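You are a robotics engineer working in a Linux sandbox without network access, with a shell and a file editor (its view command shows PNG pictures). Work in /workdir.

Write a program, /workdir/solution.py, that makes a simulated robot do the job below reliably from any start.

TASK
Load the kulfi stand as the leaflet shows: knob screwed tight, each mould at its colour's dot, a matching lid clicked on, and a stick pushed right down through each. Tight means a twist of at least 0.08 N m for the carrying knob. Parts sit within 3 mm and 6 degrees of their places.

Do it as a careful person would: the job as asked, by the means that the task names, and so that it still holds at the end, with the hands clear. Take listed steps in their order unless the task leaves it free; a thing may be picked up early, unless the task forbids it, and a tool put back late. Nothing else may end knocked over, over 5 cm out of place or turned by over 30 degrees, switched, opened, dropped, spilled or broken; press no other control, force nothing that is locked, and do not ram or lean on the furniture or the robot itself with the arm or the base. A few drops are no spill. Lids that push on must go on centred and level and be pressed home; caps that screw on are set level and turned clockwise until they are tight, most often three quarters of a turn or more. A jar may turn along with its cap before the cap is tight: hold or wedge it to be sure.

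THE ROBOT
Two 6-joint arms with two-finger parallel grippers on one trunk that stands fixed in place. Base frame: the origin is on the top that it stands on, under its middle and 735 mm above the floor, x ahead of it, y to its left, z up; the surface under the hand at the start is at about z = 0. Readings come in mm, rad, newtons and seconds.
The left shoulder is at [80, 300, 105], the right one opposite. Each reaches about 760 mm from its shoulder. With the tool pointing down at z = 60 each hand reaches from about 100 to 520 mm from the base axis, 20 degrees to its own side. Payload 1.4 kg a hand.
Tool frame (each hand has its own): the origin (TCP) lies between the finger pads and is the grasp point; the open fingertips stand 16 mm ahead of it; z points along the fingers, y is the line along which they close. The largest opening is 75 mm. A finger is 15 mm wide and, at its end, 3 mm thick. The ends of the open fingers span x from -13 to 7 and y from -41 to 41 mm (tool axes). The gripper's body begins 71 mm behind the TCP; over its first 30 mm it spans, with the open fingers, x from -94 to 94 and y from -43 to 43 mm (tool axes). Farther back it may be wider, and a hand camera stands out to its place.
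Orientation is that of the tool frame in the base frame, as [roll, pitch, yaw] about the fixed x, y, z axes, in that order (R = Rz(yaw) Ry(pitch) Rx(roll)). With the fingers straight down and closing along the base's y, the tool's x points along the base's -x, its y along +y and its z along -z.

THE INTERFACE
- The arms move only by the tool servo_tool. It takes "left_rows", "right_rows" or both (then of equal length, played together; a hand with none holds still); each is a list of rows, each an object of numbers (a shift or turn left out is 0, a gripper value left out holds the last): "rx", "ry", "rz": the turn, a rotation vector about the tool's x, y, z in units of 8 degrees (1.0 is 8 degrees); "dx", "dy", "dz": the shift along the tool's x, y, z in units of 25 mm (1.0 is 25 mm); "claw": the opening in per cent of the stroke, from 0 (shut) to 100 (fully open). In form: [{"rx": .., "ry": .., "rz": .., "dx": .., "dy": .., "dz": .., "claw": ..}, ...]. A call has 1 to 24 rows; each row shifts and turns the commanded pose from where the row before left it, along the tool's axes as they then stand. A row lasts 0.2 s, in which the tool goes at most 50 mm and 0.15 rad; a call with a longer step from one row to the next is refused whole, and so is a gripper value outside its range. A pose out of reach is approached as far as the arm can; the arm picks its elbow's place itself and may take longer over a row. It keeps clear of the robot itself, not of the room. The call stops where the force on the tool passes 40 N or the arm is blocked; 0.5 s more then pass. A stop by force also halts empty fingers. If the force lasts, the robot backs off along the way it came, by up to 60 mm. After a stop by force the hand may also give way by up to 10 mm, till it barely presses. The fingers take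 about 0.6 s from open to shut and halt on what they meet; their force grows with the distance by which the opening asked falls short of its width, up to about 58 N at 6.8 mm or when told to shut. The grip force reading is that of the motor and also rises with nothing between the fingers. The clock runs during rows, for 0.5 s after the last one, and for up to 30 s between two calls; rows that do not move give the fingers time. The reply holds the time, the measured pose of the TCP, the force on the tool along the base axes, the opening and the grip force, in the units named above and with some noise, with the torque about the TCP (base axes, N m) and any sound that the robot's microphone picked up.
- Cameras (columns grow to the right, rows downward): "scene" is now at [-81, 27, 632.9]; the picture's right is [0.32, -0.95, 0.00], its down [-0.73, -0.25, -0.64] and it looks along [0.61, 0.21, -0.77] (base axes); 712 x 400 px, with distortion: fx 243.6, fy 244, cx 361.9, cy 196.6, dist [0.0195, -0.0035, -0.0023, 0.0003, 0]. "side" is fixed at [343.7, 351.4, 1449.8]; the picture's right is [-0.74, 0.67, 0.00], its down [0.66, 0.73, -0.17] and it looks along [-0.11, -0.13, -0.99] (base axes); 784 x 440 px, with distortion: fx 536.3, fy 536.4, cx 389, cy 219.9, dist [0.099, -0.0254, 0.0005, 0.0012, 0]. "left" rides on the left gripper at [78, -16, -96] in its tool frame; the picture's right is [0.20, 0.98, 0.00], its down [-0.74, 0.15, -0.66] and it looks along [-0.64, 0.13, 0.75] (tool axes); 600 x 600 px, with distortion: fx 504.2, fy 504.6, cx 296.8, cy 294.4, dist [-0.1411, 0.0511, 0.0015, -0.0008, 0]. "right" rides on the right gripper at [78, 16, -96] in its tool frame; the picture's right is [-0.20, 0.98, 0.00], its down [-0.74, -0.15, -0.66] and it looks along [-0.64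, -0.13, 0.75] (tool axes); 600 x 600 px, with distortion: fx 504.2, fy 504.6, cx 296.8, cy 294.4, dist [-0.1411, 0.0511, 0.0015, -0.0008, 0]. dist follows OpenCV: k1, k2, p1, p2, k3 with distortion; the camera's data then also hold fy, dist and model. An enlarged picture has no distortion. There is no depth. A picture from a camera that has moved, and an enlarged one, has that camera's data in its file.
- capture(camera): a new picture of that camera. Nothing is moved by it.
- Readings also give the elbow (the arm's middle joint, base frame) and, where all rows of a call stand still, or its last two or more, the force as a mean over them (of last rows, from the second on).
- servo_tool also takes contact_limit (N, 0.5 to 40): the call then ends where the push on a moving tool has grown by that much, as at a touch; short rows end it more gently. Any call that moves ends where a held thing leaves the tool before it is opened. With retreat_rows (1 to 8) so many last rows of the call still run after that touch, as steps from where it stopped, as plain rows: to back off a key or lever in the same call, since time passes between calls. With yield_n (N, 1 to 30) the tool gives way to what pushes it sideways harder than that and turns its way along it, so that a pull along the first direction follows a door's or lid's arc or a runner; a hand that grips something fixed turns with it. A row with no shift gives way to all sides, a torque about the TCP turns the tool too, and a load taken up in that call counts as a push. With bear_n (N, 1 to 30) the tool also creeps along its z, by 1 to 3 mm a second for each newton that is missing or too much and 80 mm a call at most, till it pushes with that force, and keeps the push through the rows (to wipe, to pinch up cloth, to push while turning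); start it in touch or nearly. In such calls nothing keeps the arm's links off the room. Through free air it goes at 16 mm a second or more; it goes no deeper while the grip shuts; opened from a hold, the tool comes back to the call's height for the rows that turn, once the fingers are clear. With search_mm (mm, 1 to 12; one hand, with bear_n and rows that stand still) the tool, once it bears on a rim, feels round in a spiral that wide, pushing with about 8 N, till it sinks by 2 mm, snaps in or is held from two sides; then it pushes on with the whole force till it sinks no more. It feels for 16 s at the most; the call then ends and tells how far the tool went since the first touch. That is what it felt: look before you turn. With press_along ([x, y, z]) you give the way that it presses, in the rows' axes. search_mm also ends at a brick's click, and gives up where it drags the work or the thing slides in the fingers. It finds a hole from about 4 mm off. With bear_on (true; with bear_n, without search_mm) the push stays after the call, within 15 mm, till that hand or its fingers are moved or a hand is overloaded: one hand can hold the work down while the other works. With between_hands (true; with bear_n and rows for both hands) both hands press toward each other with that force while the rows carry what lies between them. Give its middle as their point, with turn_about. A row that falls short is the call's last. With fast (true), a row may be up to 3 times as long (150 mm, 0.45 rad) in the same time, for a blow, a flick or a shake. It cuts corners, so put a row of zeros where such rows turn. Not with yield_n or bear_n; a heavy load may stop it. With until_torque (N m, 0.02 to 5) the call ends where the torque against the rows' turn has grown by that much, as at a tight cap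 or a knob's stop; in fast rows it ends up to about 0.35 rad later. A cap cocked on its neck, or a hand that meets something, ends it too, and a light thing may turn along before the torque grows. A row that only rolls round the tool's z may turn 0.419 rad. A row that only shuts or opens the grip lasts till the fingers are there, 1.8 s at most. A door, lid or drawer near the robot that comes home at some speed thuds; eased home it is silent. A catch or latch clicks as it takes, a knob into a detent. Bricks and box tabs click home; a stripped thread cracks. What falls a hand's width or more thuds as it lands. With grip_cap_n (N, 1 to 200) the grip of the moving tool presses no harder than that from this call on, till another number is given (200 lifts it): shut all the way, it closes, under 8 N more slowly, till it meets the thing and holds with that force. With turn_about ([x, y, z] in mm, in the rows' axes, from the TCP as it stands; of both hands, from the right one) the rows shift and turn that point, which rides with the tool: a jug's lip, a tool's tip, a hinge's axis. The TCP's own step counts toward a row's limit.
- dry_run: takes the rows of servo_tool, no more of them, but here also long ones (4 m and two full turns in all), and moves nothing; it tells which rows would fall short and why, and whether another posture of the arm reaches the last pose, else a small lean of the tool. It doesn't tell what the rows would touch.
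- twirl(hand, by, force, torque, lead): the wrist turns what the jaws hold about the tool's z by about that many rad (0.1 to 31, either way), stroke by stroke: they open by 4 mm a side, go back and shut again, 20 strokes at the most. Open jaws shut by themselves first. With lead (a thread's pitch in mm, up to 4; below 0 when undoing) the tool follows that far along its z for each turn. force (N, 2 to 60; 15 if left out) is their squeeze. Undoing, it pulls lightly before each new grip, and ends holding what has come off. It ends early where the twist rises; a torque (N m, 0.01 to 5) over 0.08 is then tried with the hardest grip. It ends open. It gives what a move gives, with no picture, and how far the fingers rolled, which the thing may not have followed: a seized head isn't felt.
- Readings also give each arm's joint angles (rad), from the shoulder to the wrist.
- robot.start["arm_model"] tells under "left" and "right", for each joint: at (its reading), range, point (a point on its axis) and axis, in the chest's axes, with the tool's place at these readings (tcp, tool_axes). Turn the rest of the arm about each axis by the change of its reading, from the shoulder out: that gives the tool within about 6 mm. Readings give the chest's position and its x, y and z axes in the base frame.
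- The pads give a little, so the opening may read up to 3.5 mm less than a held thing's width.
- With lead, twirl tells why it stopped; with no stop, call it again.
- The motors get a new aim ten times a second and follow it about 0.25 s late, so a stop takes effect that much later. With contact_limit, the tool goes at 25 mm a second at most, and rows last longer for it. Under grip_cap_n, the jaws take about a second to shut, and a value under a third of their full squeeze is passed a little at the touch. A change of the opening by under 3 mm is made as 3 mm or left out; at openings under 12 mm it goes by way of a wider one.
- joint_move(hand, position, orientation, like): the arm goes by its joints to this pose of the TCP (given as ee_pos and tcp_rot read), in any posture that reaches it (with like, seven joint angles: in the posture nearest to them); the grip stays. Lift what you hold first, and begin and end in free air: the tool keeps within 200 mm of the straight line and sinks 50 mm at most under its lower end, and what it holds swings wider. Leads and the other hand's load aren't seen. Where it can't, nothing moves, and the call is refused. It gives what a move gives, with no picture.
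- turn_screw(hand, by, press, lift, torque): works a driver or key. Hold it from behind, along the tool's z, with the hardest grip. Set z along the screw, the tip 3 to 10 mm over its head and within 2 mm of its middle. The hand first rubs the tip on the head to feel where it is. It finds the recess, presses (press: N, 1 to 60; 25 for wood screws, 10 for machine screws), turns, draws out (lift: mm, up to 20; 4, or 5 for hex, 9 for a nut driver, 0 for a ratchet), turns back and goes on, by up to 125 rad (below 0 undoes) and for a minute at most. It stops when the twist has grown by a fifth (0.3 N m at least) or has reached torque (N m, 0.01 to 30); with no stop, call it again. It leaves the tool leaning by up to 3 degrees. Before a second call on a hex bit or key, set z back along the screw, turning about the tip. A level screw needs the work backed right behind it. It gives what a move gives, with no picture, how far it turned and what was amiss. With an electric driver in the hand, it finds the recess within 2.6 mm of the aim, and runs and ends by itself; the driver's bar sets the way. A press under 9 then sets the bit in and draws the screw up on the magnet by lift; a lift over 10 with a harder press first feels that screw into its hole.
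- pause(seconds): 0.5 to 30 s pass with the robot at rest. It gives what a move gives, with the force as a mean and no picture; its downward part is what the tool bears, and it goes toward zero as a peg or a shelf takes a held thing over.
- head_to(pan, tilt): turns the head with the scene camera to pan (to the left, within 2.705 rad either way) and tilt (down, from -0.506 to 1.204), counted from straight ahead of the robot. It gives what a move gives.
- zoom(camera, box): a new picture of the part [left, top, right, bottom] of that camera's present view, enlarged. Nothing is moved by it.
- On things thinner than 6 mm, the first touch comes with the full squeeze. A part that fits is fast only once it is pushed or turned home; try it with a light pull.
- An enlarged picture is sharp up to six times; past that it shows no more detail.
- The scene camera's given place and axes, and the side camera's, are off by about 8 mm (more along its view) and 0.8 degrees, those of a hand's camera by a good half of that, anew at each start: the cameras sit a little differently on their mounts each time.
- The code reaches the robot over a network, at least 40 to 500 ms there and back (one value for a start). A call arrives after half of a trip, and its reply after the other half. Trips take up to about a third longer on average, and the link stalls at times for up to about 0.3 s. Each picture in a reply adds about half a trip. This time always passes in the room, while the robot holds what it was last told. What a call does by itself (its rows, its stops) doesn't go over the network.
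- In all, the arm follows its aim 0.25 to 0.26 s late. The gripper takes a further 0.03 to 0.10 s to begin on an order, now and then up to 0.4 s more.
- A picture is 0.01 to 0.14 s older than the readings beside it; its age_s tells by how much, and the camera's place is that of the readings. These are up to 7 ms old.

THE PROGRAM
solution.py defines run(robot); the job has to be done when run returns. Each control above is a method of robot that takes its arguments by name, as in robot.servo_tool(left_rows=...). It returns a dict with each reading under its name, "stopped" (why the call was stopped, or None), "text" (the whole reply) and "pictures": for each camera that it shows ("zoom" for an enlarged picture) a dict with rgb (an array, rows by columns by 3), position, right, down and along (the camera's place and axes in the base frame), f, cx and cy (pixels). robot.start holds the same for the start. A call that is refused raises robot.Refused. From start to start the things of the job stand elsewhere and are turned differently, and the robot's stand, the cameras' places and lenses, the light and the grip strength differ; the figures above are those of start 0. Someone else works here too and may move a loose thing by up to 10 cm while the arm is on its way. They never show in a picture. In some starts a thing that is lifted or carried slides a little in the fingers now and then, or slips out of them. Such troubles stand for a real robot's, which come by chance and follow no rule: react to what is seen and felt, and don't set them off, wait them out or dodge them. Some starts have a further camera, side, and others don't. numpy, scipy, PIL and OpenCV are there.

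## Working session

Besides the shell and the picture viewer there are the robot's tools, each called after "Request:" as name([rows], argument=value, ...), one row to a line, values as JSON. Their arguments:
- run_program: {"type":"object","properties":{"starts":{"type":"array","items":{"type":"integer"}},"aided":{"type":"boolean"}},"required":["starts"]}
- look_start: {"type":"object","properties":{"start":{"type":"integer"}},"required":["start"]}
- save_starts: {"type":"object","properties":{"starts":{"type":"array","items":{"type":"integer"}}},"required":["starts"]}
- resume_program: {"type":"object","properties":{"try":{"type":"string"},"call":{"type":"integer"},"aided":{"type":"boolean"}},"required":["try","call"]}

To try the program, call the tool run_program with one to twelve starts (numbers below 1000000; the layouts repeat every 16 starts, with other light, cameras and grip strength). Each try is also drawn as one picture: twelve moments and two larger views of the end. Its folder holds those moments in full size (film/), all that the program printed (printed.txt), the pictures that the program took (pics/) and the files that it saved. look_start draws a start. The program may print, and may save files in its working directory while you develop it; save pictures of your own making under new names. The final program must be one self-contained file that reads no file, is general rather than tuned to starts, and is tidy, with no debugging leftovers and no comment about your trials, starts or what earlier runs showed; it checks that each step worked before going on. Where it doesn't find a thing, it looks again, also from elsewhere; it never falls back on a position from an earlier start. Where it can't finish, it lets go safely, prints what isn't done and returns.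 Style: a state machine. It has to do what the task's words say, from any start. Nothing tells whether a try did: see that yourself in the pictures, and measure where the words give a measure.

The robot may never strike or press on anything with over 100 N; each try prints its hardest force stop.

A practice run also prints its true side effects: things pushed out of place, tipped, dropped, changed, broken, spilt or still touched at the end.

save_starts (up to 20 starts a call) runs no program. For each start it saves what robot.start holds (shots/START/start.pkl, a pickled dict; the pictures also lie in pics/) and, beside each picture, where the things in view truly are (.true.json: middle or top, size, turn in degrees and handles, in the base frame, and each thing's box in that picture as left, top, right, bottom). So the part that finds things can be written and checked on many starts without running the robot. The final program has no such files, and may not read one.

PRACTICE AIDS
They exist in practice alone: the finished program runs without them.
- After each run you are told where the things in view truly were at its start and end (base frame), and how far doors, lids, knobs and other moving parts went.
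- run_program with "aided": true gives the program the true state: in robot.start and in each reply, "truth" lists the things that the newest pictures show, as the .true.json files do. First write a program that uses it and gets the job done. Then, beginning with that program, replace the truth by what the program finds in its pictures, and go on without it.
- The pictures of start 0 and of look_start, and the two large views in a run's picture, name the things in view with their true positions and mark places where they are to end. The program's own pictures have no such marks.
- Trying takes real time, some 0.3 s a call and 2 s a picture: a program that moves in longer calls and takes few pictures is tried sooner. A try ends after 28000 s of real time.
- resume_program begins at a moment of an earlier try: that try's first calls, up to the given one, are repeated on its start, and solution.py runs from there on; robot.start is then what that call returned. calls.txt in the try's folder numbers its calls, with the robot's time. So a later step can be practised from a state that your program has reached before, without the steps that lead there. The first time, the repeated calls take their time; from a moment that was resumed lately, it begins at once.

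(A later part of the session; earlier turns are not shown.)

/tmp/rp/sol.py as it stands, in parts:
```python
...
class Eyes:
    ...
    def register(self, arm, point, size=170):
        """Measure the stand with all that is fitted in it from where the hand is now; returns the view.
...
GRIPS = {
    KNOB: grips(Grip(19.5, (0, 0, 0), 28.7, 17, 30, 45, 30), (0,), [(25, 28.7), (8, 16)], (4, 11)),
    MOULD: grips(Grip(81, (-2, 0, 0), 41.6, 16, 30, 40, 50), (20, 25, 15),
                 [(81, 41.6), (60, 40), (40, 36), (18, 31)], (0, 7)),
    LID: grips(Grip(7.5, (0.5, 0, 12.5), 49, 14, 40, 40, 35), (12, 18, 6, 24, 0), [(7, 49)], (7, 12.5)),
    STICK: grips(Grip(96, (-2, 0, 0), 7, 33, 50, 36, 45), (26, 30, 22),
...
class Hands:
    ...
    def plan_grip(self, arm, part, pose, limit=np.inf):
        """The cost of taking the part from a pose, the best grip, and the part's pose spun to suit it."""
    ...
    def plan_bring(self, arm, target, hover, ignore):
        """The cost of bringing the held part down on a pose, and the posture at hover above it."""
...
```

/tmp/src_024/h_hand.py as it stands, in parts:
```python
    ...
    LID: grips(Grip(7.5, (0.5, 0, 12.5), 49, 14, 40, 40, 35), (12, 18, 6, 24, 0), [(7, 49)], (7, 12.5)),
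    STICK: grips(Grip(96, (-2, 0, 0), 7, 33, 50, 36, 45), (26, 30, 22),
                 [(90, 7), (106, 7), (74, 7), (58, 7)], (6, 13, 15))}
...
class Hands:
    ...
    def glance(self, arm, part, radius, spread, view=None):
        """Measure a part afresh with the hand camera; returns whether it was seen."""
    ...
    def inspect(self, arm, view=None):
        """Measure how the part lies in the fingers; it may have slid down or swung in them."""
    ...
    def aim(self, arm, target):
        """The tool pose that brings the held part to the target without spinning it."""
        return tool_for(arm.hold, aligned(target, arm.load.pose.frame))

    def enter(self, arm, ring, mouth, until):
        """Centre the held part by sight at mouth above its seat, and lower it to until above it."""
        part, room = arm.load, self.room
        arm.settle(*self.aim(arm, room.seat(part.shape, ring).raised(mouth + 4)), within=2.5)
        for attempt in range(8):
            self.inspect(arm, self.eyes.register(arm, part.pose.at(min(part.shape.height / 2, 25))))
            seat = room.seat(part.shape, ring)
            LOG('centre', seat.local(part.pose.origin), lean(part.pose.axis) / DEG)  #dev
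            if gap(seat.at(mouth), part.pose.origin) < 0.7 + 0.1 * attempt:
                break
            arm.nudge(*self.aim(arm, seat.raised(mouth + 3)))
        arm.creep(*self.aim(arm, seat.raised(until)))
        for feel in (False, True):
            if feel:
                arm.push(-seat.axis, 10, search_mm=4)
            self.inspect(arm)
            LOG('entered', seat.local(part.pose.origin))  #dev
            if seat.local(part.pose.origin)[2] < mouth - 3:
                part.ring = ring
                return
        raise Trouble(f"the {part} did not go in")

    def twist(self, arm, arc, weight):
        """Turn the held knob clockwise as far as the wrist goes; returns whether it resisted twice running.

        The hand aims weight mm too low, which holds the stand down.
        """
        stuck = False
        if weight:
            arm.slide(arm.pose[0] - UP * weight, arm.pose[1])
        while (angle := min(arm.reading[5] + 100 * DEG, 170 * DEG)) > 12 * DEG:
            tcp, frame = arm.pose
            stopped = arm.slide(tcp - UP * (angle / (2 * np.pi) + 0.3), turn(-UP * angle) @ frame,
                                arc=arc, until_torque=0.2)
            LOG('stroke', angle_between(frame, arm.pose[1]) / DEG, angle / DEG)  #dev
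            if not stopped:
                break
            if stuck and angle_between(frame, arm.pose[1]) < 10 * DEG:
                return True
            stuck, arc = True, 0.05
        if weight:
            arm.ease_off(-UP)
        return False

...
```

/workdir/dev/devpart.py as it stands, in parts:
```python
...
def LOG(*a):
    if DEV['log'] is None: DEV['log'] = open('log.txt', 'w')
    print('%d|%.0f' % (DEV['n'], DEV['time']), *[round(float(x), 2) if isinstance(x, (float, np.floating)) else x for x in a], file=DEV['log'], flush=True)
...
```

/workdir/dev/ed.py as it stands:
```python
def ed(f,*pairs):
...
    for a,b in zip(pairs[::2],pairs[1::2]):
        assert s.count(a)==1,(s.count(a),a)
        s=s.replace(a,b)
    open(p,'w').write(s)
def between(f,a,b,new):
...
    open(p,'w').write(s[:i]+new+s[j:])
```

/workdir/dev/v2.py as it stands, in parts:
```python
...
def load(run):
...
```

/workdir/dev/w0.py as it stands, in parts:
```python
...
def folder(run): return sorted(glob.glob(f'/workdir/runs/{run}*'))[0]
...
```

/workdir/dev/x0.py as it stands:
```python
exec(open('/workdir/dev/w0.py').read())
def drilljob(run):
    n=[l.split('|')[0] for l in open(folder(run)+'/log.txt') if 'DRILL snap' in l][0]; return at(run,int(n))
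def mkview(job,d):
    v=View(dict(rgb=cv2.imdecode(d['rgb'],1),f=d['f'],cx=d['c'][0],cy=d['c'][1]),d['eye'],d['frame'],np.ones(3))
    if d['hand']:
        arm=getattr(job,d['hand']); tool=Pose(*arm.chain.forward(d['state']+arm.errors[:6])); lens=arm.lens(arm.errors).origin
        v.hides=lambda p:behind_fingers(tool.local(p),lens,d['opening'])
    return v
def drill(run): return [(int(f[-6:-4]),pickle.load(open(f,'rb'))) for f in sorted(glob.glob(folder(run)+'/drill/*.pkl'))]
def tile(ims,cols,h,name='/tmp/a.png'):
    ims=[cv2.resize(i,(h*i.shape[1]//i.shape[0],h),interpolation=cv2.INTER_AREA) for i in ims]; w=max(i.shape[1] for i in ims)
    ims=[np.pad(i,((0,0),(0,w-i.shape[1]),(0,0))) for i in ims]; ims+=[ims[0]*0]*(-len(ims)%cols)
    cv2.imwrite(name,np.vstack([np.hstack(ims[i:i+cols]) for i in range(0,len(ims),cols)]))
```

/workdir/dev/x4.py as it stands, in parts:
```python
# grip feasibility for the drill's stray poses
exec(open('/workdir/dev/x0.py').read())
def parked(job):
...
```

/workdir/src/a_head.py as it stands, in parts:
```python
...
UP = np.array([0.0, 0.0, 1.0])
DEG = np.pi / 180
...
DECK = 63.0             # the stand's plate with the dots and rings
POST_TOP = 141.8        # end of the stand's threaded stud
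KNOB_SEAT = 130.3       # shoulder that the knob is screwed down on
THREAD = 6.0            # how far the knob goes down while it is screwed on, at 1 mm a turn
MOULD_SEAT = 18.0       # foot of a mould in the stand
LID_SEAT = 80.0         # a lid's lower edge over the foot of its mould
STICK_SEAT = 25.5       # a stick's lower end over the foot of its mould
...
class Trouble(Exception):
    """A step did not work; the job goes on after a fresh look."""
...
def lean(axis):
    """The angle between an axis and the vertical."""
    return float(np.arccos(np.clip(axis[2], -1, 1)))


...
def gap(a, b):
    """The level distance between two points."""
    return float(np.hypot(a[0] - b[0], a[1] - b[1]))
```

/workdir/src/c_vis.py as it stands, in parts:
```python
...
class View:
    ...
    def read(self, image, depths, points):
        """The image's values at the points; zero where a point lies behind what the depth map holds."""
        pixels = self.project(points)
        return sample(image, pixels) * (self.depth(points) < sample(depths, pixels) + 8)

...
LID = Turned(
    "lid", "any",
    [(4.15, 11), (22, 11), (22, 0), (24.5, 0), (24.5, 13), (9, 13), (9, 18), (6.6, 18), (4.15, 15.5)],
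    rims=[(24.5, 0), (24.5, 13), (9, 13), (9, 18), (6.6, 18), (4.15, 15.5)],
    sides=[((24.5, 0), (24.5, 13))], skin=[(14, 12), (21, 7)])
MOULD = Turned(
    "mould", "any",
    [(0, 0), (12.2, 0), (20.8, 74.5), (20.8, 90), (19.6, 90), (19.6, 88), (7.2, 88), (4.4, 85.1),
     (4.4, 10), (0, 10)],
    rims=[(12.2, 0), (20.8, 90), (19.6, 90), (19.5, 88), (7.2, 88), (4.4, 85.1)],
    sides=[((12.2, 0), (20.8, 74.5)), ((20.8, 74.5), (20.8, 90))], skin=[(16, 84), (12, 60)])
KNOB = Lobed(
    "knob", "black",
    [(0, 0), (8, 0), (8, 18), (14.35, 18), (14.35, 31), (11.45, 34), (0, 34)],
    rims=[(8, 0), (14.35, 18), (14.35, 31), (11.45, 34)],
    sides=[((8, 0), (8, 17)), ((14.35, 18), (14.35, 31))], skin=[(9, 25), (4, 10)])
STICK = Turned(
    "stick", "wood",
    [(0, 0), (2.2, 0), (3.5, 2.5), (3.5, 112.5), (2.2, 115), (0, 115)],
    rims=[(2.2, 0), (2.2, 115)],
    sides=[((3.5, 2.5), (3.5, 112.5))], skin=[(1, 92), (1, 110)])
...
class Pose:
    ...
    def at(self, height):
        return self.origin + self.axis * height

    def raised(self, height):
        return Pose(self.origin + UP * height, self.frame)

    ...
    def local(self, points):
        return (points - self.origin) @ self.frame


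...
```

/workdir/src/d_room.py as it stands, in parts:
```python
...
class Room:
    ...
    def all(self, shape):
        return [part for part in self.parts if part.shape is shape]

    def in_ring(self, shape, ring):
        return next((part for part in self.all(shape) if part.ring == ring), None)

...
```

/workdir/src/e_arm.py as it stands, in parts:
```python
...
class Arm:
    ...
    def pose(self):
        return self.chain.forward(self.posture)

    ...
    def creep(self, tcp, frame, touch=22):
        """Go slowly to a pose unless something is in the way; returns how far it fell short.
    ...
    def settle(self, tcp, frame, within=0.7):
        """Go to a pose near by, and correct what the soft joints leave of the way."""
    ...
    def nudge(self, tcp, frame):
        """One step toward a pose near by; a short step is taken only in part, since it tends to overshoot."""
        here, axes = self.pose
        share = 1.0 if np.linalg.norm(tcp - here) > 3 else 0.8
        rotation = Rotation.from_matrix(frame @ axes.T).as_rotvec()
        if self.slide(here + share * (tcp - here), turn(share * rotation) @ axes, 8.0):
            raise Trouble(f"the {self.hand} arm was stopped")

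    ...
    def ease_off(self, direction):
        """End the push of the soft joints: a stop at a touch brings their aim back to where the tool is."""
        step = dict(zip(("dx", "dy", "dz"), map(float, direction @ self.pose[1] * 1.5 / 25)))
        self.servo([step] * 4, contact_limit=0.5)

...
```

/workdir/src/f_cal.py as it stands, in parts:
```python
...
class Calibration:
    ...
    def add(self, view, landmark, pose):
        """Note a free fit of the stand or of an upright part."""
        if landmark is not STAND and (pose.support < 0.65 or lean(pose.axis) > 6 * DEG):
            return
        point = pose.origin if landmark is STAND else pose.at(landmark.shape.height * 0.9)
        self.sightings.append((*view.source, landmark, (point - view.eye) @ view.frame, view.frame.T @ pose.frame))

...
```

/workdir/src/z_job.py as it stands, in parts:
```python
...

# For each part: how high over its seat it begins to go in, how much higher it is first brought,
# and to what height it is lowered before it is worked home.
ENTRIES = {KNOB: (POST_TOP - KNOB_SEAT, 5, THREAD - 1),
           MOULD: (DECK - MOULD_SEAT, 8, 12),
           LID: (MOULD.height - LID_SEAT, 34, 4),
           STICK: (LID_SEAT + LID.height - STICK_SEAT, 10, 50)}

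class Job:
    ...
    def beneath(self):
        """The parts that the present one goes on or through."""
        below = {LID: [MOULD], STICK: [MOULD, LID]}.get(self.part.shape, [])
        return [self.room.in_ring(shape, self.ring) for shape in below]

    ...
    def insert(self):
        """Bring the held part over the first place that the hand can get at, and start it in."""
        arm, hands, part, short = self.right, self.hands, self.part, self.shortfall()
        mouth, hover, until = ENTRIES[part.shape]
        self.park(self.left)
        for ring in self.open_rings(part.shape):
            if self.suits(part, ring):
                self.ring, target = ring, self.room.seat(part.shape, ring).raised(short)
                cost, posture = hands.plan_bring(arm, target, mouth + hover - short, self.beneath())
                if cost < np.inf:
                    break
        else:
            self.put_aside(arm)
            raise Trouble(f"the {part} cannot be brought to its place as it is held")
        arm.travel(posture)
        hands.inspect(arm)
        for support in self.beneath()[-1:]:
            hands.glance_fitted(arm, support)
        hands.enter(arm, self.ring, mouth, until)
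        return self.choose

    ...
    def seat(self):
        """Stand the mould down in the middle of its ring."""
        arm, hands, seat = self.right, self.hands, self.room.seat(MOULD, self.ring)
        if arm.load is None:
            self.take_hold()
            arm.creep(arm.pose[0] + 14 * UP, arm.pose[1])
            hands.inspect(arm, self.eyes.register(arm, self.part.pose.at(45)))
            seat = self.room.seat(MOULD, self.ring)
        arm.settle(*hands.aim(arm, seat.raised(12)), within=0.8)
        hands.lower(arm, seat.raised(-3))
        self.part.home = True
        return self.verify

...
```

View /tmp/a.png

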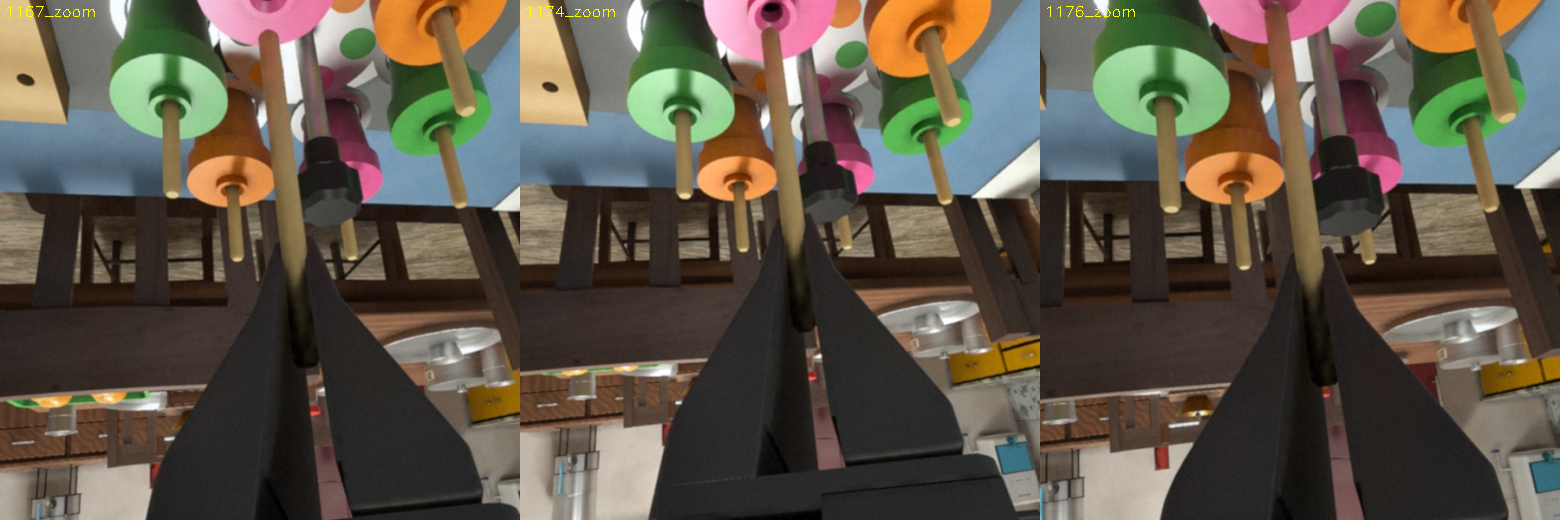

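```bash
cd /workdir; awk -F'|' '$1>=900 && $1<=1107' runs/025_start25/log.txt | grep -E "register|see .* lid|seated|centre|entered|after push|STATE insert" | cut -c1-170
```

```text
902|1360 see pink lid True sup 0.8 [157.51  22.34  35.02] lean 0.47 d [-0.67 -0.18  1.72]
902|1360 STATE insert
906|1367 see pink lid True sup 0.79 [ 222.87 -227.11  141.27] lean 0.39 d [ 0.45 -0.71 -0.53]
907|1367 see register yaw -0.42 sup 0.49 [ 1.01  1.02 -0.35] lean 0.02 d [-0.68 -0.59 -0.24]
909|1369 see register yaw 0.25 sup 0.46 [-1.61  0.13  0.26] lean 0.01 d [-0.62  1.11  0.25]
909|1369 see pink lid True sup 0.63 [ 222.85 -225.8   111.23] lean 0.44 d [-0.12  0.12  0.33]
909|1369 centre [-0.63 -1.32 13.55] 0.44
911|1370 see register yaw 0.02 sup 0.47 [ 0.84 -0.05 -0.56] lean 0.03 d [ 0.87  0.06 -0.41]
911|1370 see pink lid True sup 0.64 [ 222.96 -225.    110.95] lean 0.32 d [ 0.05 -0.09  0.3 ]
911|1370 centre [-0.91 -0.29 13.68] 0.32
913|1371 see register yaw -0.11 sup 0.48 [ 0.8   0.51 -0.33] lean 0.02 d [ 0.32  0.09 -0.22]
913|1371 see pink lid True sup 0.66 [ 223.62 -224.7   109.99] lean 0.2 d [0.25 0.02 0.1 ]
913|1371 centre [-0.52 -0.28 12.93] 0.2
915|1373 see pink lid True sup 0.74 [ 223.57 -224.78  101.16] lean 0.27 d [0.02 0.52 0.24]
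915|1373 entered [-0.62 -0.34  4.1 ]
917|1376 after push True (1.0413579615807484, -0.7688964451170932, 0.06387456980181933)
920|1379 see register yaw -0.15 sup 0.44 [ 0.46 -0.38  0.33] lean 0.01 d [-0.11 -0.93  0.41]
920|1379 see pink lid True sup 0.74 [ 222.47 -225.49   98.56] lean 0.34 d [-2.29 -2.55  2.25]
920|1379 seated pink lid True (1.4732235136556808, 1.1001000529804479, 0.006215221877916494)
931|1391 STATE insert
936|1397 see register yaw -0.16 sup 0.68 [0.32 1.74 1.02] lean 0.01 d [-0.13  0.78  0.99]
936|1397 see pink lid True sup 0.75 [ 336.58 -159.44   99.3 ] lean 0.33 d [ 0.52  0.14 -0.58]
938|1398 see register yaw -0.36 sup 0.72 [ 1.3   1.78 -0.24] lean 0.01 d [ 0.31 -0.34 -0.28]
938|1398 centre [ 1.8  -0.44 77.35] 0.5
940|1399 see register yaw 0.16 sup 0.72 [-0.56 -0.41  0.62] lean 0.01 d [-0.1   0.52  0.54]
940|1399 centre [ 1.22  1.04 75.52] 0.39
942|1400 see register yaw -0.07 sup 0.69 [ 0.48 -0.8  -0.25] lean 0.02 d [ 0.33 -1.19 -0.34]
942|1400 centre [ 0.54  2.76 75.5 ] 0.44
944|1401 see register yaw -0.10 sup 0.71 [ 0.72 -0.11  0.6 ] lean 0.01 d [ 0.48 -0.69  0.52]
944|1401 centre [ 0.12  1.45 75.61] 0.22
946|1402 see register yaw 0.04 sup 0.71 [-0.32  0.05 -0.24] lean 0.01 d [-0.15  0.31 -0.33]
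946|1402 centre [ 0.05  0.18 75.61] 0.2
948|1404 entered [ 0.5  -0.34 48.46]
951|1410 after push (0.6857596732680156, -0.5658333234468671, 0.040956644276241044)
954|1413 see register yaw 0.45 sup 0.62 [-0.42 -1.21 -0.44] lean 0.01 d [ 0.8   1.42 -0.37]
954|1413 seated stick True (1.5288471924545675, 0.055777485610562394, 0.006822453283476803)
966|1426 STATE insert
970|1430 see register yaw -0.46 sup 0.56 [ 0.22  3.95 -0.88] lean 0.01 d [-1.6   1.22 -0.96]
970|1430 see orange lid True sup 0.85 [ 335.94 -224.42   97.95] lean 0.56 d [-0.26 -0.18  0.23]
972|1432 see register yaw -0.03 sup 0.53 [ 0.59 -0.72  0.31] lean 0.01 d [ 0.46 -0.94  0.28]
972|1432 centre [-0.49 -0.22 75.17] 1.33
974|1434 entered [ 1.37  1.78 51.8 ]
977|1440 after push (4.8017692928298015, -0.7734299398220799, 0.060435928161960244)
980|1443 see register yaw 2.04 sup 0.44 [-3.53 -9.01  0.16] lean 0.01 d [4.27 3.11 0.21]
980|1443 seated stick True (0.17277750233789027, 0.34631046450421366, 0.006398477991708677)
993|1458 STATE insert
998|1463 see register yaw -1.17 sup 0.45 [ 2.18  2.89 -0.75] lean 0.02 d [-0.45 -2.87 -0.66]
998|1463 see green lid True sup 0.77 [ 280.86 -126.66   98.45] lean 0.45 d [-0.4  -0.1   0.53]
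1000|1464 see register yaw -0.21 sup 0.49 [ 1.34  0.05 -0.07] lean 0.02 d [ 0.84 -0.97  0.  ]
1000|1464 centre [-1.6   1.9  75.83] 0.99
1002|1465 see register yaw -0.06 sup 0.49 [0.27 0.18 0.07] lean 0.02 d [ 0.11 -0.12  0.13]
1002|1465 centre [-0.44  0.09 74.91] 0.3
1004|1467 entered [ 0.28 -0.29 50.81]
1007|1473 after push (0.06621487284222943, 0.26327460730196606, 0.042225178806782185)
1010|1476 see register yaw -0.11 sup 0.46 [0.41 2.42 0.29] lean 0.02 d [0.12 1.81 0.31]
1010|1476 seated stick True (0.31482802325540116, -0.2987367704973991, 0.006312241540930711)
1024|1492 STATE insert
1028|1495 see register yaw 2.00 sup 0.45 [ -7.23 -10.77  -0.71] lean 0.02 d [ 1.57 -0.8  -0.58]
1028|1495 see green lid True sup 0.7 [ 279.08 -258.19   97.91] lean 0.24 d [-3.15  0.64 -0.49]
1030|1497 see register yaw -0.14 sup 0.5 [ 0.7   0.07 -0.14] lean 0.02 d [ 0.05 -0.55  0.01]
1030|1497 centre [-1.22  1.77 76.76] 0.13
1032|1498 see register yaw -0.08 sup 0.51 [ 0.42  0.36 -0.17] lean 0.02 d [ 0.04  0.02 -0.02]
1032|1498 centre [-2.08  2.6  75.96] 0.22
1034|1499 see register yaw 0.00 sup 0.52 [ 0.22 -0.23 -0.17] lean 0.02 d [ 0.2  -0.19 -0.05]
1034|1499 centre [ 0.91 -0.98 75.44] 0.31
1036|1500 see register yaw 0.05 sup 0.53 [-0.45 -0.22  0.01] lean 0.02 d [-0.26  0.06  0.12]
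1036|1500 centre [ 1.02 -1.19 75.38] 0.46
1038|1501 see register yaw 0.11 sup 0.53 [-0.59 -0.02 -0.2 ] lean 0.02 d [-0.11  0.56 -0.09]
1038|1501 centre [ 0.92 -1.12 75.45] 0.49
1040|1502 see register yaw 0.02 sup 0.53 [ 0.16 -0.01 -0.19] lean 0.02 d [ 0.21  0.1  -0.08]
1040|1502 centre [ 0.74 -0.05 75.71] 0.6
1042|1504 entered [ 0.17  0.53 49.79]
1045|1510 after push (4.832817909657967, -0.04552905574027477, 0.07024764312272229)
1048|1513 see register yaw -0.18 sup 0.45 [ 2.54  1.33 -0.18] lean 0.02 d [ 1.73  0.53 -0.05]
1048|1513 seated stick True (1.3157090582917583, 0.8085047094948266, 0.0007030772517161132)
1060|1525 STATE insert
1065|1531 see register yaw -0.63 sup 0.38 [ 1.13  4.16 -0.75] lean 0.02 d [-0.66  1.69 -0.71]
1065|1531 see orange lid True sup 0.8 [ 223.35 -157.53   97.04] lean 0.77 d [-2.42  1.37  0.31]
1068|1534 see register yaw -0.19 sup 0.45 [1.87 1.23 0.78] lean 0.02 d [1.3  0.48 0.82]
1068|1534 centre [11.21  1.31 48.49] 10.58
1070|1536 see register yaw -0.06 sup 0.41 [-1.27 -1.56 -1.46] lean 0.01 d [-1.47 -1.8  -1.39]
1070|1536 centre [-7.4  -0.04 79.99] 8.2
1072|1538 see register yaw 0.13 sup 0.43 [0.31 0.64 0.48] lean 0.02 d [0.62 1.12 0.54]
1072|1538 centre [-1.68  0.97 87.25] 0.29
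1074|1539 see register yaw 0.11 sup 0.45 [-0.57 -0.4   0.05] lean 0.01 d [-0.28  0.02  0.06]
1074|1539 centre [ 1.26 -0.03 82.48] 0.82
1076|1540 see register yaw -0.16 sup 0.46 [ 0.78  0.13 -0.12] lean 0.01 d [ 0.31 -0.51 -0.09]
1076|1540 centre [ 1.16  0.08 49.74] 1.39
1078|1542 see register yaw -0.76 sup 0.42 [0.68 3.71 0.73] lean 0.02 d [-1.41  0.7   0.68]
1078|1542 centre [ 3.56 -0.22 85.52] 0.69
1080|1544 see register yaw 0.87 sup 0.44 [-1.41 -3.96 -0.97] lean 0.01 d [ 0.95 -0.6  -0.95]
1080|1544 centre [-2.42 -0.23 88.9 ] 0.69
1082|1546 see register yaw 0.02 sup 0.44 [ 0.4  -0.57  1.27] lean 0.02 d [ 0.42 -0.48  1.35]
1082|1546 centre [ 0.92  0.35 71.74] 0.46
1084|1548 entered [ 1.03 -0.2  50.59]
1087|1554 after push (1.6925496665457054, -8.588150839329018, 0.02815490560801856)
1090|1557 see register yaw -0.06 sup 0.47 [ 0.38  1.73 -0.11] lean 0.01 d [ 0.2   1.44 -0.15]
1090|1557 seated stick True (0.9665984011135682, 0.34805956669887905, 0.005979117770951797)
1103|1571 STATE insert
1107|1575 see register yaw 0.37 sup 0.5 [-2.15 -2.96 -0.15] lean 0.03 d [-0.66 -1.47 -0.17]
1107|1575 see pink lid False sup 0.13 [ 226.45 -225.75   97.73] lean 0.53 d [0.44 0.58 0.16]
```

```bash
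cd /workdir; for d in runs/017_* runs/021_* runs/025_*; do echo $d $(stat -c %y $d/pics/000_scene.png | cut -c12-19) $(stat -c %y $d/log.txt | cut -c12-19) $(tail -1 $d/log.txt | cut -c1-100); done; nproc; free -m; df -h /workdir | tail -1; du -sh runs
```

```text
runs/017_start0 00:00:00 17:24:42 67|89 END real 99.99 cpu 12.99
runs/017_start1 00:00:00 17:24:22 64|93 END real 106.69 cpu 14.41
runs/017_start10 00:00:00 17:24:41 70|95 END real 103.96 cpu 16.11
runs/017_start13 00:00:00 17:24:22 71|89 END real 107.05 cpu 16.78
runs/017_start14 00:00:00 17:24:56 71|116 END real 115.35 cpu 16.57
runs/017_start3 00:00:00 17:24:35 70|108 END real 121.49 cpu 17.84
runs/017_start5 00:00:00 17:24:50 71|97 END real 111.11 cpu 17.7
runs/017_start8 00:00:00 17:24:12 67|81 END real 97.72 cpu 14.62
runs/021_start2 00:00:00 18:55:40 1341|1881 END real 1617.02 cpu 130.39
runs/021_start4 00:00:00 18:56:20 1361|1972 END real 1655.47 cpu 153.51
runs/025_start22 00:00:00 20:26:06 1123|2776 END real 2311.55 cpu 555.41
runs/025_start25 00:00:00 20:20:13 1520|2161 END real 1957.8 cpu 216.37
2
               total        used        free      shared  buff/cache   available
Mem:            3984         340        3659          13         217        3644
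Swap:              0           0           0
/dev/vda        252G  4.7G   77G   6% /
2.4G	runs
```

```bash
cd /workdir; for r in 021_start2 021_start4 025_start25; do echo == $r; awk -F'|' '$1<1110 || FILENAME ~ /021/' runs/$r/log.txt | grep seated | sed -E 's/([0-9]\.[0-9]{2})[0-9]+/\1/g' | awk '{printf "%s; ", $0} END {print ""}' | sed -E 's/[0-9]+\|[0-9]+ seated //g; s/True //g'; done; grep -h "hold" runs/021_start2/log.txt | awk '{print $0}' | head -5; grep -E "calib n" runs/025_start25/log.txt | tail -1
```

```text
== 021_start2
knob (1.32, -0.58, 0.01); pink mould (2.15, -1.27, 0.01); green mould (1.55, -1.17, 0.01); orange mould (1.37, -0.55, 0.01); orange mould (2.11, -0.61, 0.01); green mould (0.84, -0.44, 0.01); pink mould (2.83, -0.78, 0.02); pink lid (2.09, 1.34, 0.00); green lid (0.34, 0.79, 0.00); orange lid (0.41, -0.68, 0.00); orange lid (0.27, 0.66, 0.00); green lid (1.32, 0.46, 0.00); pink lid (2.41, 0.74, 0.00); stick (1.06, 10.76, 0.06); stick (0.66, 9.44, 0.00); stick (1.05, 9.00, 0.00); stick (0.87, 8.66, 0.00); stick (1.38, 10.91, 0.04); stick (0.53, 8.13, 0.02); stick (0.50, 10.42, 0.02); stick (0.54, 10.16, 0.02); stick (2.51, 10.17, 0.06); stick (2.49, 9.28, 0.06); stick (3.65, 9.35, 0.06); stick (1.88, 10.49, 0.04); stick (1.90, 9.18, 0.06); stick (4.21, 10.86, 0.06); stick (0.95, 11.22, 0.01); stick (3.16, 10.26, 0.01); stick (0.80, 10.35, 0.05); stick (0.16, 10.24, 0.03); stick (0.52, 11.06, 0.00); stick (2.67, 11.38, 0.04); stick (1.69, 12.03, 0.04); stick (3.43, 9.09, 0.03); stick (1.10, 10.94, 0.02); stick (0.78, 10.41, 0.07); stick (0.45, 8.79, 0.05); stick (0.84, 10.80, 0.02); stick (0.46, 10.99, 0.02); stick (0.30, 10.00, 0.08); stick (1.91, 13.71, 0.06); stick (0.59, 11.95, 0.05); stick (0.73, 11.89, 0.05); stick (2.44, 10.10, 0.08);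 stick (2.36, 10.56, 0.08); stick (1.14, 11.65, 0.06); stick (1.80, 11.02, 0.05); stick (2.75, 11.24, 0.06); stick (1.69, 12.27, 0.05); stick (2.28, 12.07, 0.04); stick (2.23, 11.73, 0.04); stick (2.01, 10.20, 0.07); stick (2.27, 11.00, 0.06); stick (1.51, 10.84, 0.04); stick (2.30, 9.98, 0.03); stick (1.91, 8.39, 0.05); stick (1.74, 6.70, 0.01); stick (0.63, 8.58, 0.00); stick (1.11, 7.33, 0.00); stick (1.38, 10.24, 0.05); stick (1.08, 9.62, 0.02); stick (1.24, 11.03, 0.01); stick (0.84, 9.98, 0.00); stick (0.73, 10.31, 0.08); stick (0.68, 9.14, 0.08); stick (2.50, 9.96, 0.07); stick (0.57, 9.65, 0.05); stick (2.22, 10.98, 0.04); stick (0.63, 9.75, 0.02); stick (1.25, 11.03, 0.01); stick (1.22, 10.86, 0.01); 
== 021_start4
knob (1.02, -0.43, 0.00); pink mould (1.96, -0.68, 0.01); orange mould (1.52, -0.16, 0.02); pink mould (1.60, -0.52, 0.01); orange mould (2.11, -0.82, 0.01); green mould (0.83, -0.54, 0.00); green mould (1.30, -1.16, 0.01); pink lid (2.68, 0.59, 0.00); orange lid (2.58, 0.74, 0.00); green lid (0.48, 0.77, 0.00); green lid (1.04, 0.45, 0.00); orange lid (1.68, 1.68, 0.01); pink lid (1.77, 1.12, 0.00); stick (1.09, 9.33, 0.08); stick (1.38, 10.01, 0.01); stick (1.03, 9.95, 0.01); stick (1.26, 9.58, 0.01); stick (0.97, 10.08, 0.05); stick (0.98, 10.11, 0.06); stick (1.24, 9.90, 0.05); stick (1.69, 10.69, 0.04); stick (1.14, 10.41, 0.05); stick (0.53, 9.22, 0.03); stick (1.09, 10.93, 0.02); stick (0.88, 10.67, 0.02); stick (0.73, 9.75, 0.08); stick (1.78, 11.02, 0.03); stick (0.83, 9.95, 0.01); stick (1.58, 10.75, 0.00); stick (0.53, 9.98, 0.04); stick (0.34, 9.91, 0.04); stick (1.83, 10.21, 0.03); stick (0.96, 10.39, 0.02); stick (0.57, 10.41, 0.05); stick (0.49, 8.88, 0.03); stick (0.41, 11.11, 0.02); stick (0.46, 10.53, 0.03); stick (2.89, 9.47, 0.08);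 stick (1.26, 10.04, 0.08); stick (1.29, 9.28, 0.06); stick (1.39, 11.94, 0.05); stick (0.95, 9.73, 0.06); stick (1.33, 9.93, 0.04); stick (1.73, 11.03, 0.03); stick (1.08, 10.49, 0.00); stick (1.22, 9.08, 0.06); stick (0.79, 9.07, 0.06); stick (1.60, 10.83, 0.06); stick (1.43, 10.79, 0.05); stick (0.42, 10.22, 0.05); stick (0.36, 10.56, 0.01); stick (1.31, 11.47, 0.02); stick (0.68, 10.94, 0.01); stick (1.74, 8.97, 0.07); stick (0.85, 9.56, 0.07); stick (1.81, 11.02, 0.06); stick (1.43, 10.73, 0.05); 
== 025_start25
knob (1.38, -1.71, 0.00); pink mould (1.32, -2.53, 0.00); pink mould (1.30, -1.54, 0.01); orange mould (0.73, -2.08, 0.02); green mould (1.58, -2.18, 0.00); green mould (2.56, -1.61, 0.01); pink mould (1.94, -2.23, 0.02); orange mould (2.91, -2.48, 0.01); pink lid (0.20, 0.09, 0.01); orange lid (0.61, -0.17, 0.01); green lid (0.34, -0.39, 0.00); green lid (1.88, 0.59, 0.01); orange lid (1.34, 1.25, 0.00); pink lid (1.47, 1.10, 0.00); stick (1.52, 0.05, 0.00); stick (0.17, 0.34, 0.00); stick (0.31, -0.29, 0.00); stick (1.31, 0.80, 0.00); stick (0.96, 0.34, 0.00); 
85|123 hold [ 1.54 -0.3  -1.48] [ -0.14  -0.11 -57.3 ]
88|127 hold [ 1.8  -0.35 -1.29] [ -0.18  -0.08 -57.3 ]
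90|128 hold [ 1.08 -0.13 -1.39] [ -0.05   0.06 -57.3 ]
92|128 hold [ 0.99 -0.15 -1.32] [ -0.     0.06 -57.3 ]
94|130 hold [ 0.92 -0.16 -1.26] [  0.03   0.16 -57.3 ]
74|99 calib n 56 rms 0.69 stand [ 280.57 -192.78   63.  ] [-0.7  0.8 -0.8  1.6  0.9  1.9  0.  -0.2  0.2 -1.8 -0.6 -7.   5.2  0.2  0.4] [ 0.6 -0.3 -0.2 -0.6 -1.8  1.7  0.1  0.3  0.6 -0.2 -1.9  1.  -4.4 -0.2 -0.4]  levels [11.8 11.3 12.3 11.4 12.1 12.9 10.5 12.2 11.8 12.1 11.3]
```

```bash
cd /workdir; cat > dev/y1.py <<'EOF'
exec(open('/workdir/dev/x0.py').read())
import time
for run in ('021_start2','021_start4','025_start25'):
    calls=[int(l.split('|')[0]) for l in open(folder(run)+'/log.txt') if 'STATE fetch' in l]
    job=None
    for c in calls:
        j=at(run,c)
        if j.part.shape is STICK: job=j; break
    room,hands,arm=job.room,job.hands,job.right
    print(run,'stand',room.stand.origin)
    for tilt in (12,15,18,20,22,26):
        g=replace(GRIPS[STICK][0],tilt=tilt); old=GRIPS[STICK]; GRIPS[STICK]=[g]
        arm.load=None
        take=[hands.plan_grip(arm,s,s.pose)[0] for s in room.all(STICK)]
        GRIPS[STICK]=old
        s=room.all(STICK)[0]; arm.load,arm.grip,arm.hold=s,g,g.hold
        put=[hands.plan_bring(arm,room.seat(STICK,r),72.5+10,[room.in_ring(MOULD,r),room.in_ring(LID,r)])[0] for r in range(6)]
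        put2=[hands.plan_bring(arm,room.seat(STICK,r),72.5+6,[room.in_ring(MOULD,r),room.in_ring(LID,r)])[0] for r in range(6)]
        print(' tilt',tilt,'take',np.round(take),'put',np.round(put),np.round(put2))
EOF
python3 dev/y1.py
```

```text
Traceback (most recent call last):
  File "/workdir/dev/y1.py", line 8, in <module>
    if j.part.shape is STICK: job=j; break
       ^^^^^^^^^^^^
AttributeError: 'NoneType' object has no attribute 'shape'
```

```bash
cd /workdir; python3 - <<'EOF'
import re
s=open('dev/y1.py').read()
s=s.replace("if j.part.shape is STICK: job=j; break","if j.part and j.part.shape is STICK or all(p.done for p in j.room.all(LID)): job=j; break")
s=s.replace("if 'STATE fetch' in l]","if 'STATE fetch' in l or 'STATE choose' in l]")
open('dev/y1.py','w').write(s)
EOF
python3 dev/y1.py; python3 - <<'EOF'
import json,glob
seen={}
for f in sorted(glob.glob('/workdir/shots/*/pics/*scene*.true.json')+glob.glob('/workdir/shots/*/*scene*.true.json')):
    T=json.load(open(f)); T=T if isinstance(T,list) else T.get('things',T)
    for t in T:
        seen.setdefault(t['name'].split()[-1] if 'stand' not in t['name'] else t['name'],set()).add(tuple(t.get('size',())))
for k,v in seen.items(): print(k,list(v)[:4],len(v))
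EOF
```

```text
021_start2 stand [ 280.65 -181.48   63.38]
 tilt 12 take [ 9.  8. 35.  6. 13.  8.] put [ 88.  50.  52. 122.  65.  42.] [68. 31. 29. 94. 38. 28.]
 tilt 15 take [ 9.  8. 34.  6. 12.  8.] put [36. 23. 21. 43. 23. 22.] [31. 18. 17. 26. 19. 17.]
 tilt 18 take [ 9.  8. 32.  6. 12. 13.] put [21.  8.  8. 20. 10. 13.] [16.  7.  4. 16.  6. 13.]
 tilt 20 take [ 9.  8. 31.  6. 12. 19.] put [11.  8.  4. 13.  3. 17.] [ 9.  8.  4.  9.  3. 13.]
 tilt 22 take [ 9.  8. 30.  6. 11. 24.] put [11.  8.  4.  6.  3. 10.] [11.  8.  3.  2.  3. 10.]
 tilt 26 take [ 5. 11. 28.  7. 11. 28.] put [25. 12.  3.  2.  2. 10.] [25. 12.  3.  2.  2. 10.]
021_start4 stand [ 284.92 -188.59   62.96]
 tilt 12 take [12.  7. 46. 12.  5. 18.] put [146. 119. 143. 184. 126. 120.] [127.  98. 117. 166. 100.  99.]
 tilt 15 take [11.  8. 45. 12.  5. 27.] put [ 81.  43.  64. 117.  47.  46.] [62. 30. 38. 89. 30. 32.]
 tilt 18 take [10.  8. 44. 12.  5. 34.] put [31. 23. 23. 40. 22. 25.] [27. 18. 19. 28. 17. 21.]
 tilt 20 take [10.  9. 43. 11.  5. 40.] put [20. 16. 15. 24. 13. 18.] [16. 14. 11. 20.  9. 16.]
 tilt 22 take [ 9.  9. 42. 11.  5. 42.] put [10. 15.  7. 17.  5. 20.] [10. 10.  4. 13.  5. 20.]
 tilt 26 take [ 8.  9. 41. 10.  5. 43.] put [25. 12.  4.  4.  5. 21.] [25. 12.  4.  4.  5. 16.]
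025_start25 stand [ 278.81 -193.07   65.53]
 tilt 12 take [10.  7.  7. 11.  6. 11.] put [ 83.  47.  71. 133.  64.  52.] [ 62.  31.  44. 104.  37.  32.]
 tilt 15 take [ 9.  7.  7. 11.  6. 11.] put [30. 24. 26. 56. 23. 26.] [26. 20. 22. 29. 19. 22.]
 tilt 18 take [ 9.  7.  8. 10.  6. 10.] put [15. 14. 15. 22. 11. 17.] [11.  9. 11. 18.  7. 17.]
 tilt 20 take [ 9.  7.  8. 10.  7. 10.] put [10. 11.  6. 15.  4. 20.] [10.  9.  5. 11.  4. 20.]
 tilt 22 take [ 9.  7.  8.  9.  7. 10.] put [10.  9.  4.  8.  4. 20.] [10.  9.  4.  5.  4. 18.]
 tilt 26 take [ 5. 10. 11.  9. 11. 10.] put [21. 11.  3.  2.  3. 11.] [21. 10.  3.  2.  3. 11.]
mould [(42.0, 40.0, 90.0)] 1
stick [(7.0, 7.0, 115.0)] 1
knob [(30.0, 30.0, 34.0)] 1
lid [(49.0, 49.0, 18.0)] 1
```

```bash
cd /workdir; cat dev/ed.py; cat replay.py; python3 - <<'EOF'
import sys; sys.path.insert(0,'dev')
from ed import *
between('h_hand.py','    def enter(self','    def twist(self','''    def enter(self, arm, ring, mouth, supports):
        """Centre the held part by sight at mouth above its seat and dip it in, until it is seen to be inside."""
        part, room, dipped = arm.load, self.room, False
        arm.settle(*self.aim(arm, room.seat(part.shape, ring).raised(mouth + 3)), within=2.5)
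        for attempt in range(16):
            view = self.eyes.register(arm, part.pose.at(min(part.shape.height / 2, 25)))
            self.inspect(arm, view)
            if part.shape is STICK:
                self.glance(arm, supports[-1], 4, (2, 1.5, 1 * DEG), view)
            seat = room.seat(part.shape, ring)
            aside, above = gap(seat.origin, part.pose.origin), seat.local(part.pose.origin)[2]
            LOG('centre', dipped, seat.local(part.pose.origin), lean(part.pose.axis) / DEG)  #dev
            if dipped and above < mouth - 2.5 and aside < 4.5:
                part.ring = ring
                return
            if dipped:
                arm.ease_off(-UP)
            dipped = aside < 0.7 + 0.1 * attempt and (dipped or above > mouth)
            if dipped:
                arm.creep(*self.aim(arm, seat.raised(mouth - 7)))
            else:
                lifted = part.pose.raised(mouth + 3 - above)
                arm.nudge(*self.aim(arm, seat.raised(mouth + 3) if above > mouth else lifted))
        raise Trouble(f"the {part} did not go in")

''')
ed('h_hand.py','(26, 30, 22),','(20, 23, 17),')
ed('z_job.py','''# For each part: how high over its seat it begins to go in, how much higher it is first brought,
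# and to what height it is lowered before it is worked home.
ENTRIES = {KNOB: (POST_TOP - KNOB_SEAT, 5, THREAD - 1),
           MOULD: (DECK - MOULD_SEAT, 8, 12),
           LID: (MOULD.height - LID_SEAT, 34, 4),
           STICK: (LID_SEAT + LID.height - STICK_SEAT, 10, 50)}''','''# For each part: how high over its seat it begins to go in, and how much higher it is first brought.
ENTRIES = {KNOB: (POST_TOP - KNOB_SEAT, 6), MOULD: (DECK - MOULD_SEAT, 8),
           LID: (MOULD.height - LID_SEAT, 34), STICK: (LID_SEAT + LID.height - STICK_SEAT, 10)}''',
'mouth, hover, until = ENTRIES','mouth, hover = ENTRIES',
'hands.enter(arm, self.ring, mouth, until)','hands.enter(arm, self.ring, mouth, self.beneath())',
'''        arm.settle(*hands.aim(arm, seat.raised(12)), within=0.8)
''','''        arm.creep(*hands.aim(arm, seat.raised(14)))
        arm.settle(*hands.aim(arm, seat.raised(12)), within=0.8)
''')
EOF
grep -n "THREAD" src/*.py; grep -n -A12 "STATE insert" runs/025_start25/log.txt | head -60 | cut -c1-170
```

```text
def ed(f,*pairs):
    p='/workdir/'+(f if '/' in f else 'src/'+f); s=open(p).read()
    for a,b in zip(pairs[::2],pairs[1::2]):
        assert s.count(a)==1,(s.count(a),a)
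        s=s.replace(a,b)
    open(p,'w').write(s)
def between(f,a,b,new):
    p='/workdir/'+(f if '/' in f else 'src/'+f); s=open(p).read(); i=s.index(a); j=s.index(b,i) if b else len(s)
    open(p,'w').write(s[:i]+new+s[j:])
# replay.py RUN FROM [UPTO]: current code from the snapshot at call FROM (0: the start) on the recorded replies
import sys,os,glob,shutil,build,types
a=(sys.argv[1:]+[10**6])[:3]
shutil.rmtree('/tmp/rp',ignore_errors=True); os.makedirs('/tmp/rp'); os.chdir('/tmp/rp')
s=build.text(False,build.resume(a)); open('/tmp/rp/sol.py','w').write(s)
m=types.ModuleType('sol'); sys.modules['sol']=m
exec(compile(s,'/tmp/rp/sol.py','exec'),m.__dict__); m.DEV['draw']=True
class Dead:
    Refused=RuntimeError
    def __getattr__(s,n): raise SystemExit('replay over')
m.run(Dead())
src/a_head.py:30:THREAD = 6.0            # how far the knob goes down while it is screwed on, at 1 mm a turn
274:95|143 STATE insert
275-96|146    servo r 9  [311.7, -161.3, 174.8] F [9.1, 2.8, 4.5] T [0.03, 0.13, 0.11] o 27.8 27.4  
276-97|147    servo r 3  [281.9, -189.8, 164.7] F [-0.3, 2.2, -1.4] T [0.03, -0.07, 0.0] o 27.8 27.5  
277-98|147 see knob True sup 0.79 [ 280.8  -192.67  147.94] lean 0.14 d [ 0.55  0.21 -0.08]
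278-98|147 hold [-0.67  0.23 -2.52] [ -0.68   2.71 -57.23]
279-98|147 settle [-0.73 -0.42 -2.25] 0.22
280-99|147 see register yaw -0.19 sup 0.78 [0.62 0.66 0.02] lean 0.0 d [ 0.   -0.25 -0.  ]
281-99|147 see knob True sup 0.68 [ 281.12 -192.77  147.38] lean 0.16 d [ 0.31 -0.09 -0.56]
282-99|147 hold [-0.7  -0.31 -1.81] [ -0.72   2.78 -57.22]
283-99|147 centre [ 0.61 -0.05 17.08] 0.16
284-100|149    servo r 4 {'contact_limit': 22} [279.4, -190.8, 157.4] F [6.6, 3.1, 7.9] T [-0.19, 0.07, -0.07] o 27.8 27.9  
285-101|149 see knob True sup 0.75 [ 278.2  -194.15  140.93] lean 0.62 d [-0.18 -0.13  1.07]
286-101|149 hold [-0.56 -0.4  -2.9 ] [ -0.75   2.72 -57.23]
--
310:115|183 STATE insert
311-116|187    servo r 16  [281.4, -188.7, 165.5] F [-0.7, -1.1, -0.1] T [0.14, 0.01, 0.09] o 27.7 26.7  
312-117|187 see knob True sup 0.81 [ 279.43 -191.84  148.66] lean 0.53 d [0.24 0.09 0.36]
313-117|187 hold [-0.72  0.21 -2.89] [  1.23   2.87 -57.21]
314-117|187 settle [ 0.64 -0.55 -3.38] 0.51
315-118|187 see register yaw 0.29 sup 0.76 [-1.04 -1.06  0.08] lean 0.0 d [-0.05  0.37  0.06]
316-118|187 see knob True sup 0.68 [ 279.71 -192.22  147.99] lean 0.62 d [ 0.27 -0.41 -0.67]
317-118|187 hold [-0.73 -0.34 -1.89] [  1.23   2.84 -57.21]
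318-118|187 centre [-0.88  0.36 17.88] 0.62
319-119|188    servo r 1  [282.5, -188.3, 162.2] F [6.6, 0.0, 4.3] T [0.05, 0.14, 0.06] o 27.7 26.7  
320-120|188 see register yaw 0.09 sup 0.76 [ 0.32 -0.7  -0.18] lean 0.0 d [ 0.61 -0.26 -0.17]
321-120|188 see knob True sup 0.7 [ 280.95 -192.21  144.32] lean 0.14 d [ 0.8  -0.23 -0.02]
322-120|188 hold [-0.72 -0.33 -1.92] [  1.24   2.85 -57.21]
--
626:302|574 STATE insert
627-303|576    servo r 8  [266.4, -51.9, 160.9] F [1.5, 1.0, -0.5] T [0.16, -0.06, 0.13] o 39.8 27.4  
628-304|578    servo r 7  [337.3, -157.2, 148.9] F [1.5, 0.7, 1.9] T [0.04, 0.07, 0.09] o 39.5 26.2  
629-305|578 see pink mould True sup 0.69 [ 337.31 -158.92   73.58] lean 0.93 d [ 0.05 -0.64 -0.08]
630-305|578 hold [-3.45 -0.46 -2.14] [-20.7    0.17 -53.43]
631-305|578 settle [-0.48 -0.18 -6.17] 1.04
632-306|580    servo r 1  [334.7, -158.2, 140.0] F [1.4, 1.0, 1.4] T [-0.02, 0.09, 0.01] o 39.5 26.2  
633-306|580 settle [2.28 0.86 2.53] 1.05
634-307|580 see register yaw -3.78 sup 0.45 [15.17 17.02  2.07] lean 0.01 d [ 3.88 -4.75  2.02]
635-307|580 see pink mould True sup 0.67 [ 335.2  -160.06   64.99] lean 0.72 d [0.29 0.12 0.32]
636-307|580 hold [-3.4  -0.26 -2.21] [-20.43   0.17 -53.53]
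637-307|580 centre [-3.28  6.24 44.76] 0.72
638-308|581    servo r 1  [338.0, -163.8, 142.2] F [-0.7, -0.2, -2.7] T [-0.01, -0.01, -0.04] o 39.5 26.2  
--
734:359|647 STATE insert
735-360|652    servo r 16  [348.0, -154.1, 210.7] F [3.0, 4.3, 1.6] T [-0.11, 0.01, 0.08] o 39.8 27.5  
736-361|654    servo r 6  [344.9, -203.4, 193.7] F [4.3, 3.4, 3.5] T [0.02, 0.05, 0.03] o 39.8 27.7  
737-362|655    servo r 4  [335.8, -222.2, 152.7] F [0.1, 0.8, 0.6] T [-0.02, 0.04, -0.03] o 39.8 27.5  
738-363|655 see orange mould True sup 0.7 [ 335.78 -226.42   76.62] lean 0.83 d [-0.49 -0.92  0.18]
739-363|655 hold [-3.37 -0.58 -1.49] [-19.54   0.21 -53.86]
740-363|655 settle [ 0.14  2.7  -8.29] 0.77
741-364|656    servo r 3  [336.5, -219.8, 143.0] F [-6.5, -3.6, -5.7] T [0.11, -0.05, 0.12] o 39.8 27.4  
742-364|656 settle [ 0.95 -0.49  1.59] 0.36
743-365|656 see register yaw 0.58 sup 0.55 [-0.68 -4.74  0.82] lean 0.01 d [ 1.59 -1.32  0.8 ]
744-365|656 see orange mould True sup 0.6 [ 336.16 -225.04   66.31] lean 0.27 d [ 1.03 -0.72 -0.54]
745-365|656 see orange mould True sup 0.62 [ 336.19 -225.11   66.28] lean 0.29 d [-2.69  4.22 -1.1 ]
746-365|656 see orange mould False sup 0.5 [ 332.56 -221.71   67.87] lean 1.67 d [ 2.31 -2.65  0.42]
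--
857:411|720 STATE insert
858-412|722    servo r 7  [235.9, -47.6, 164.0] F [1.6, 4.2, 1.3] T [0.0, -0.02, -0.07] o 40.2 27.0  
859-413|724    servo r 6  [280.6, -128.4, 151.7] F [-1.2, 1.8, -2.8] T [-0.01, -0.14, -0.15] o 40.2 27.7  
860-414|724 see green mould True sup 0.67 [ 281.56 -127.33   74.23] lean 0.31 d [ 0.19 -0.03 -0.09]
```

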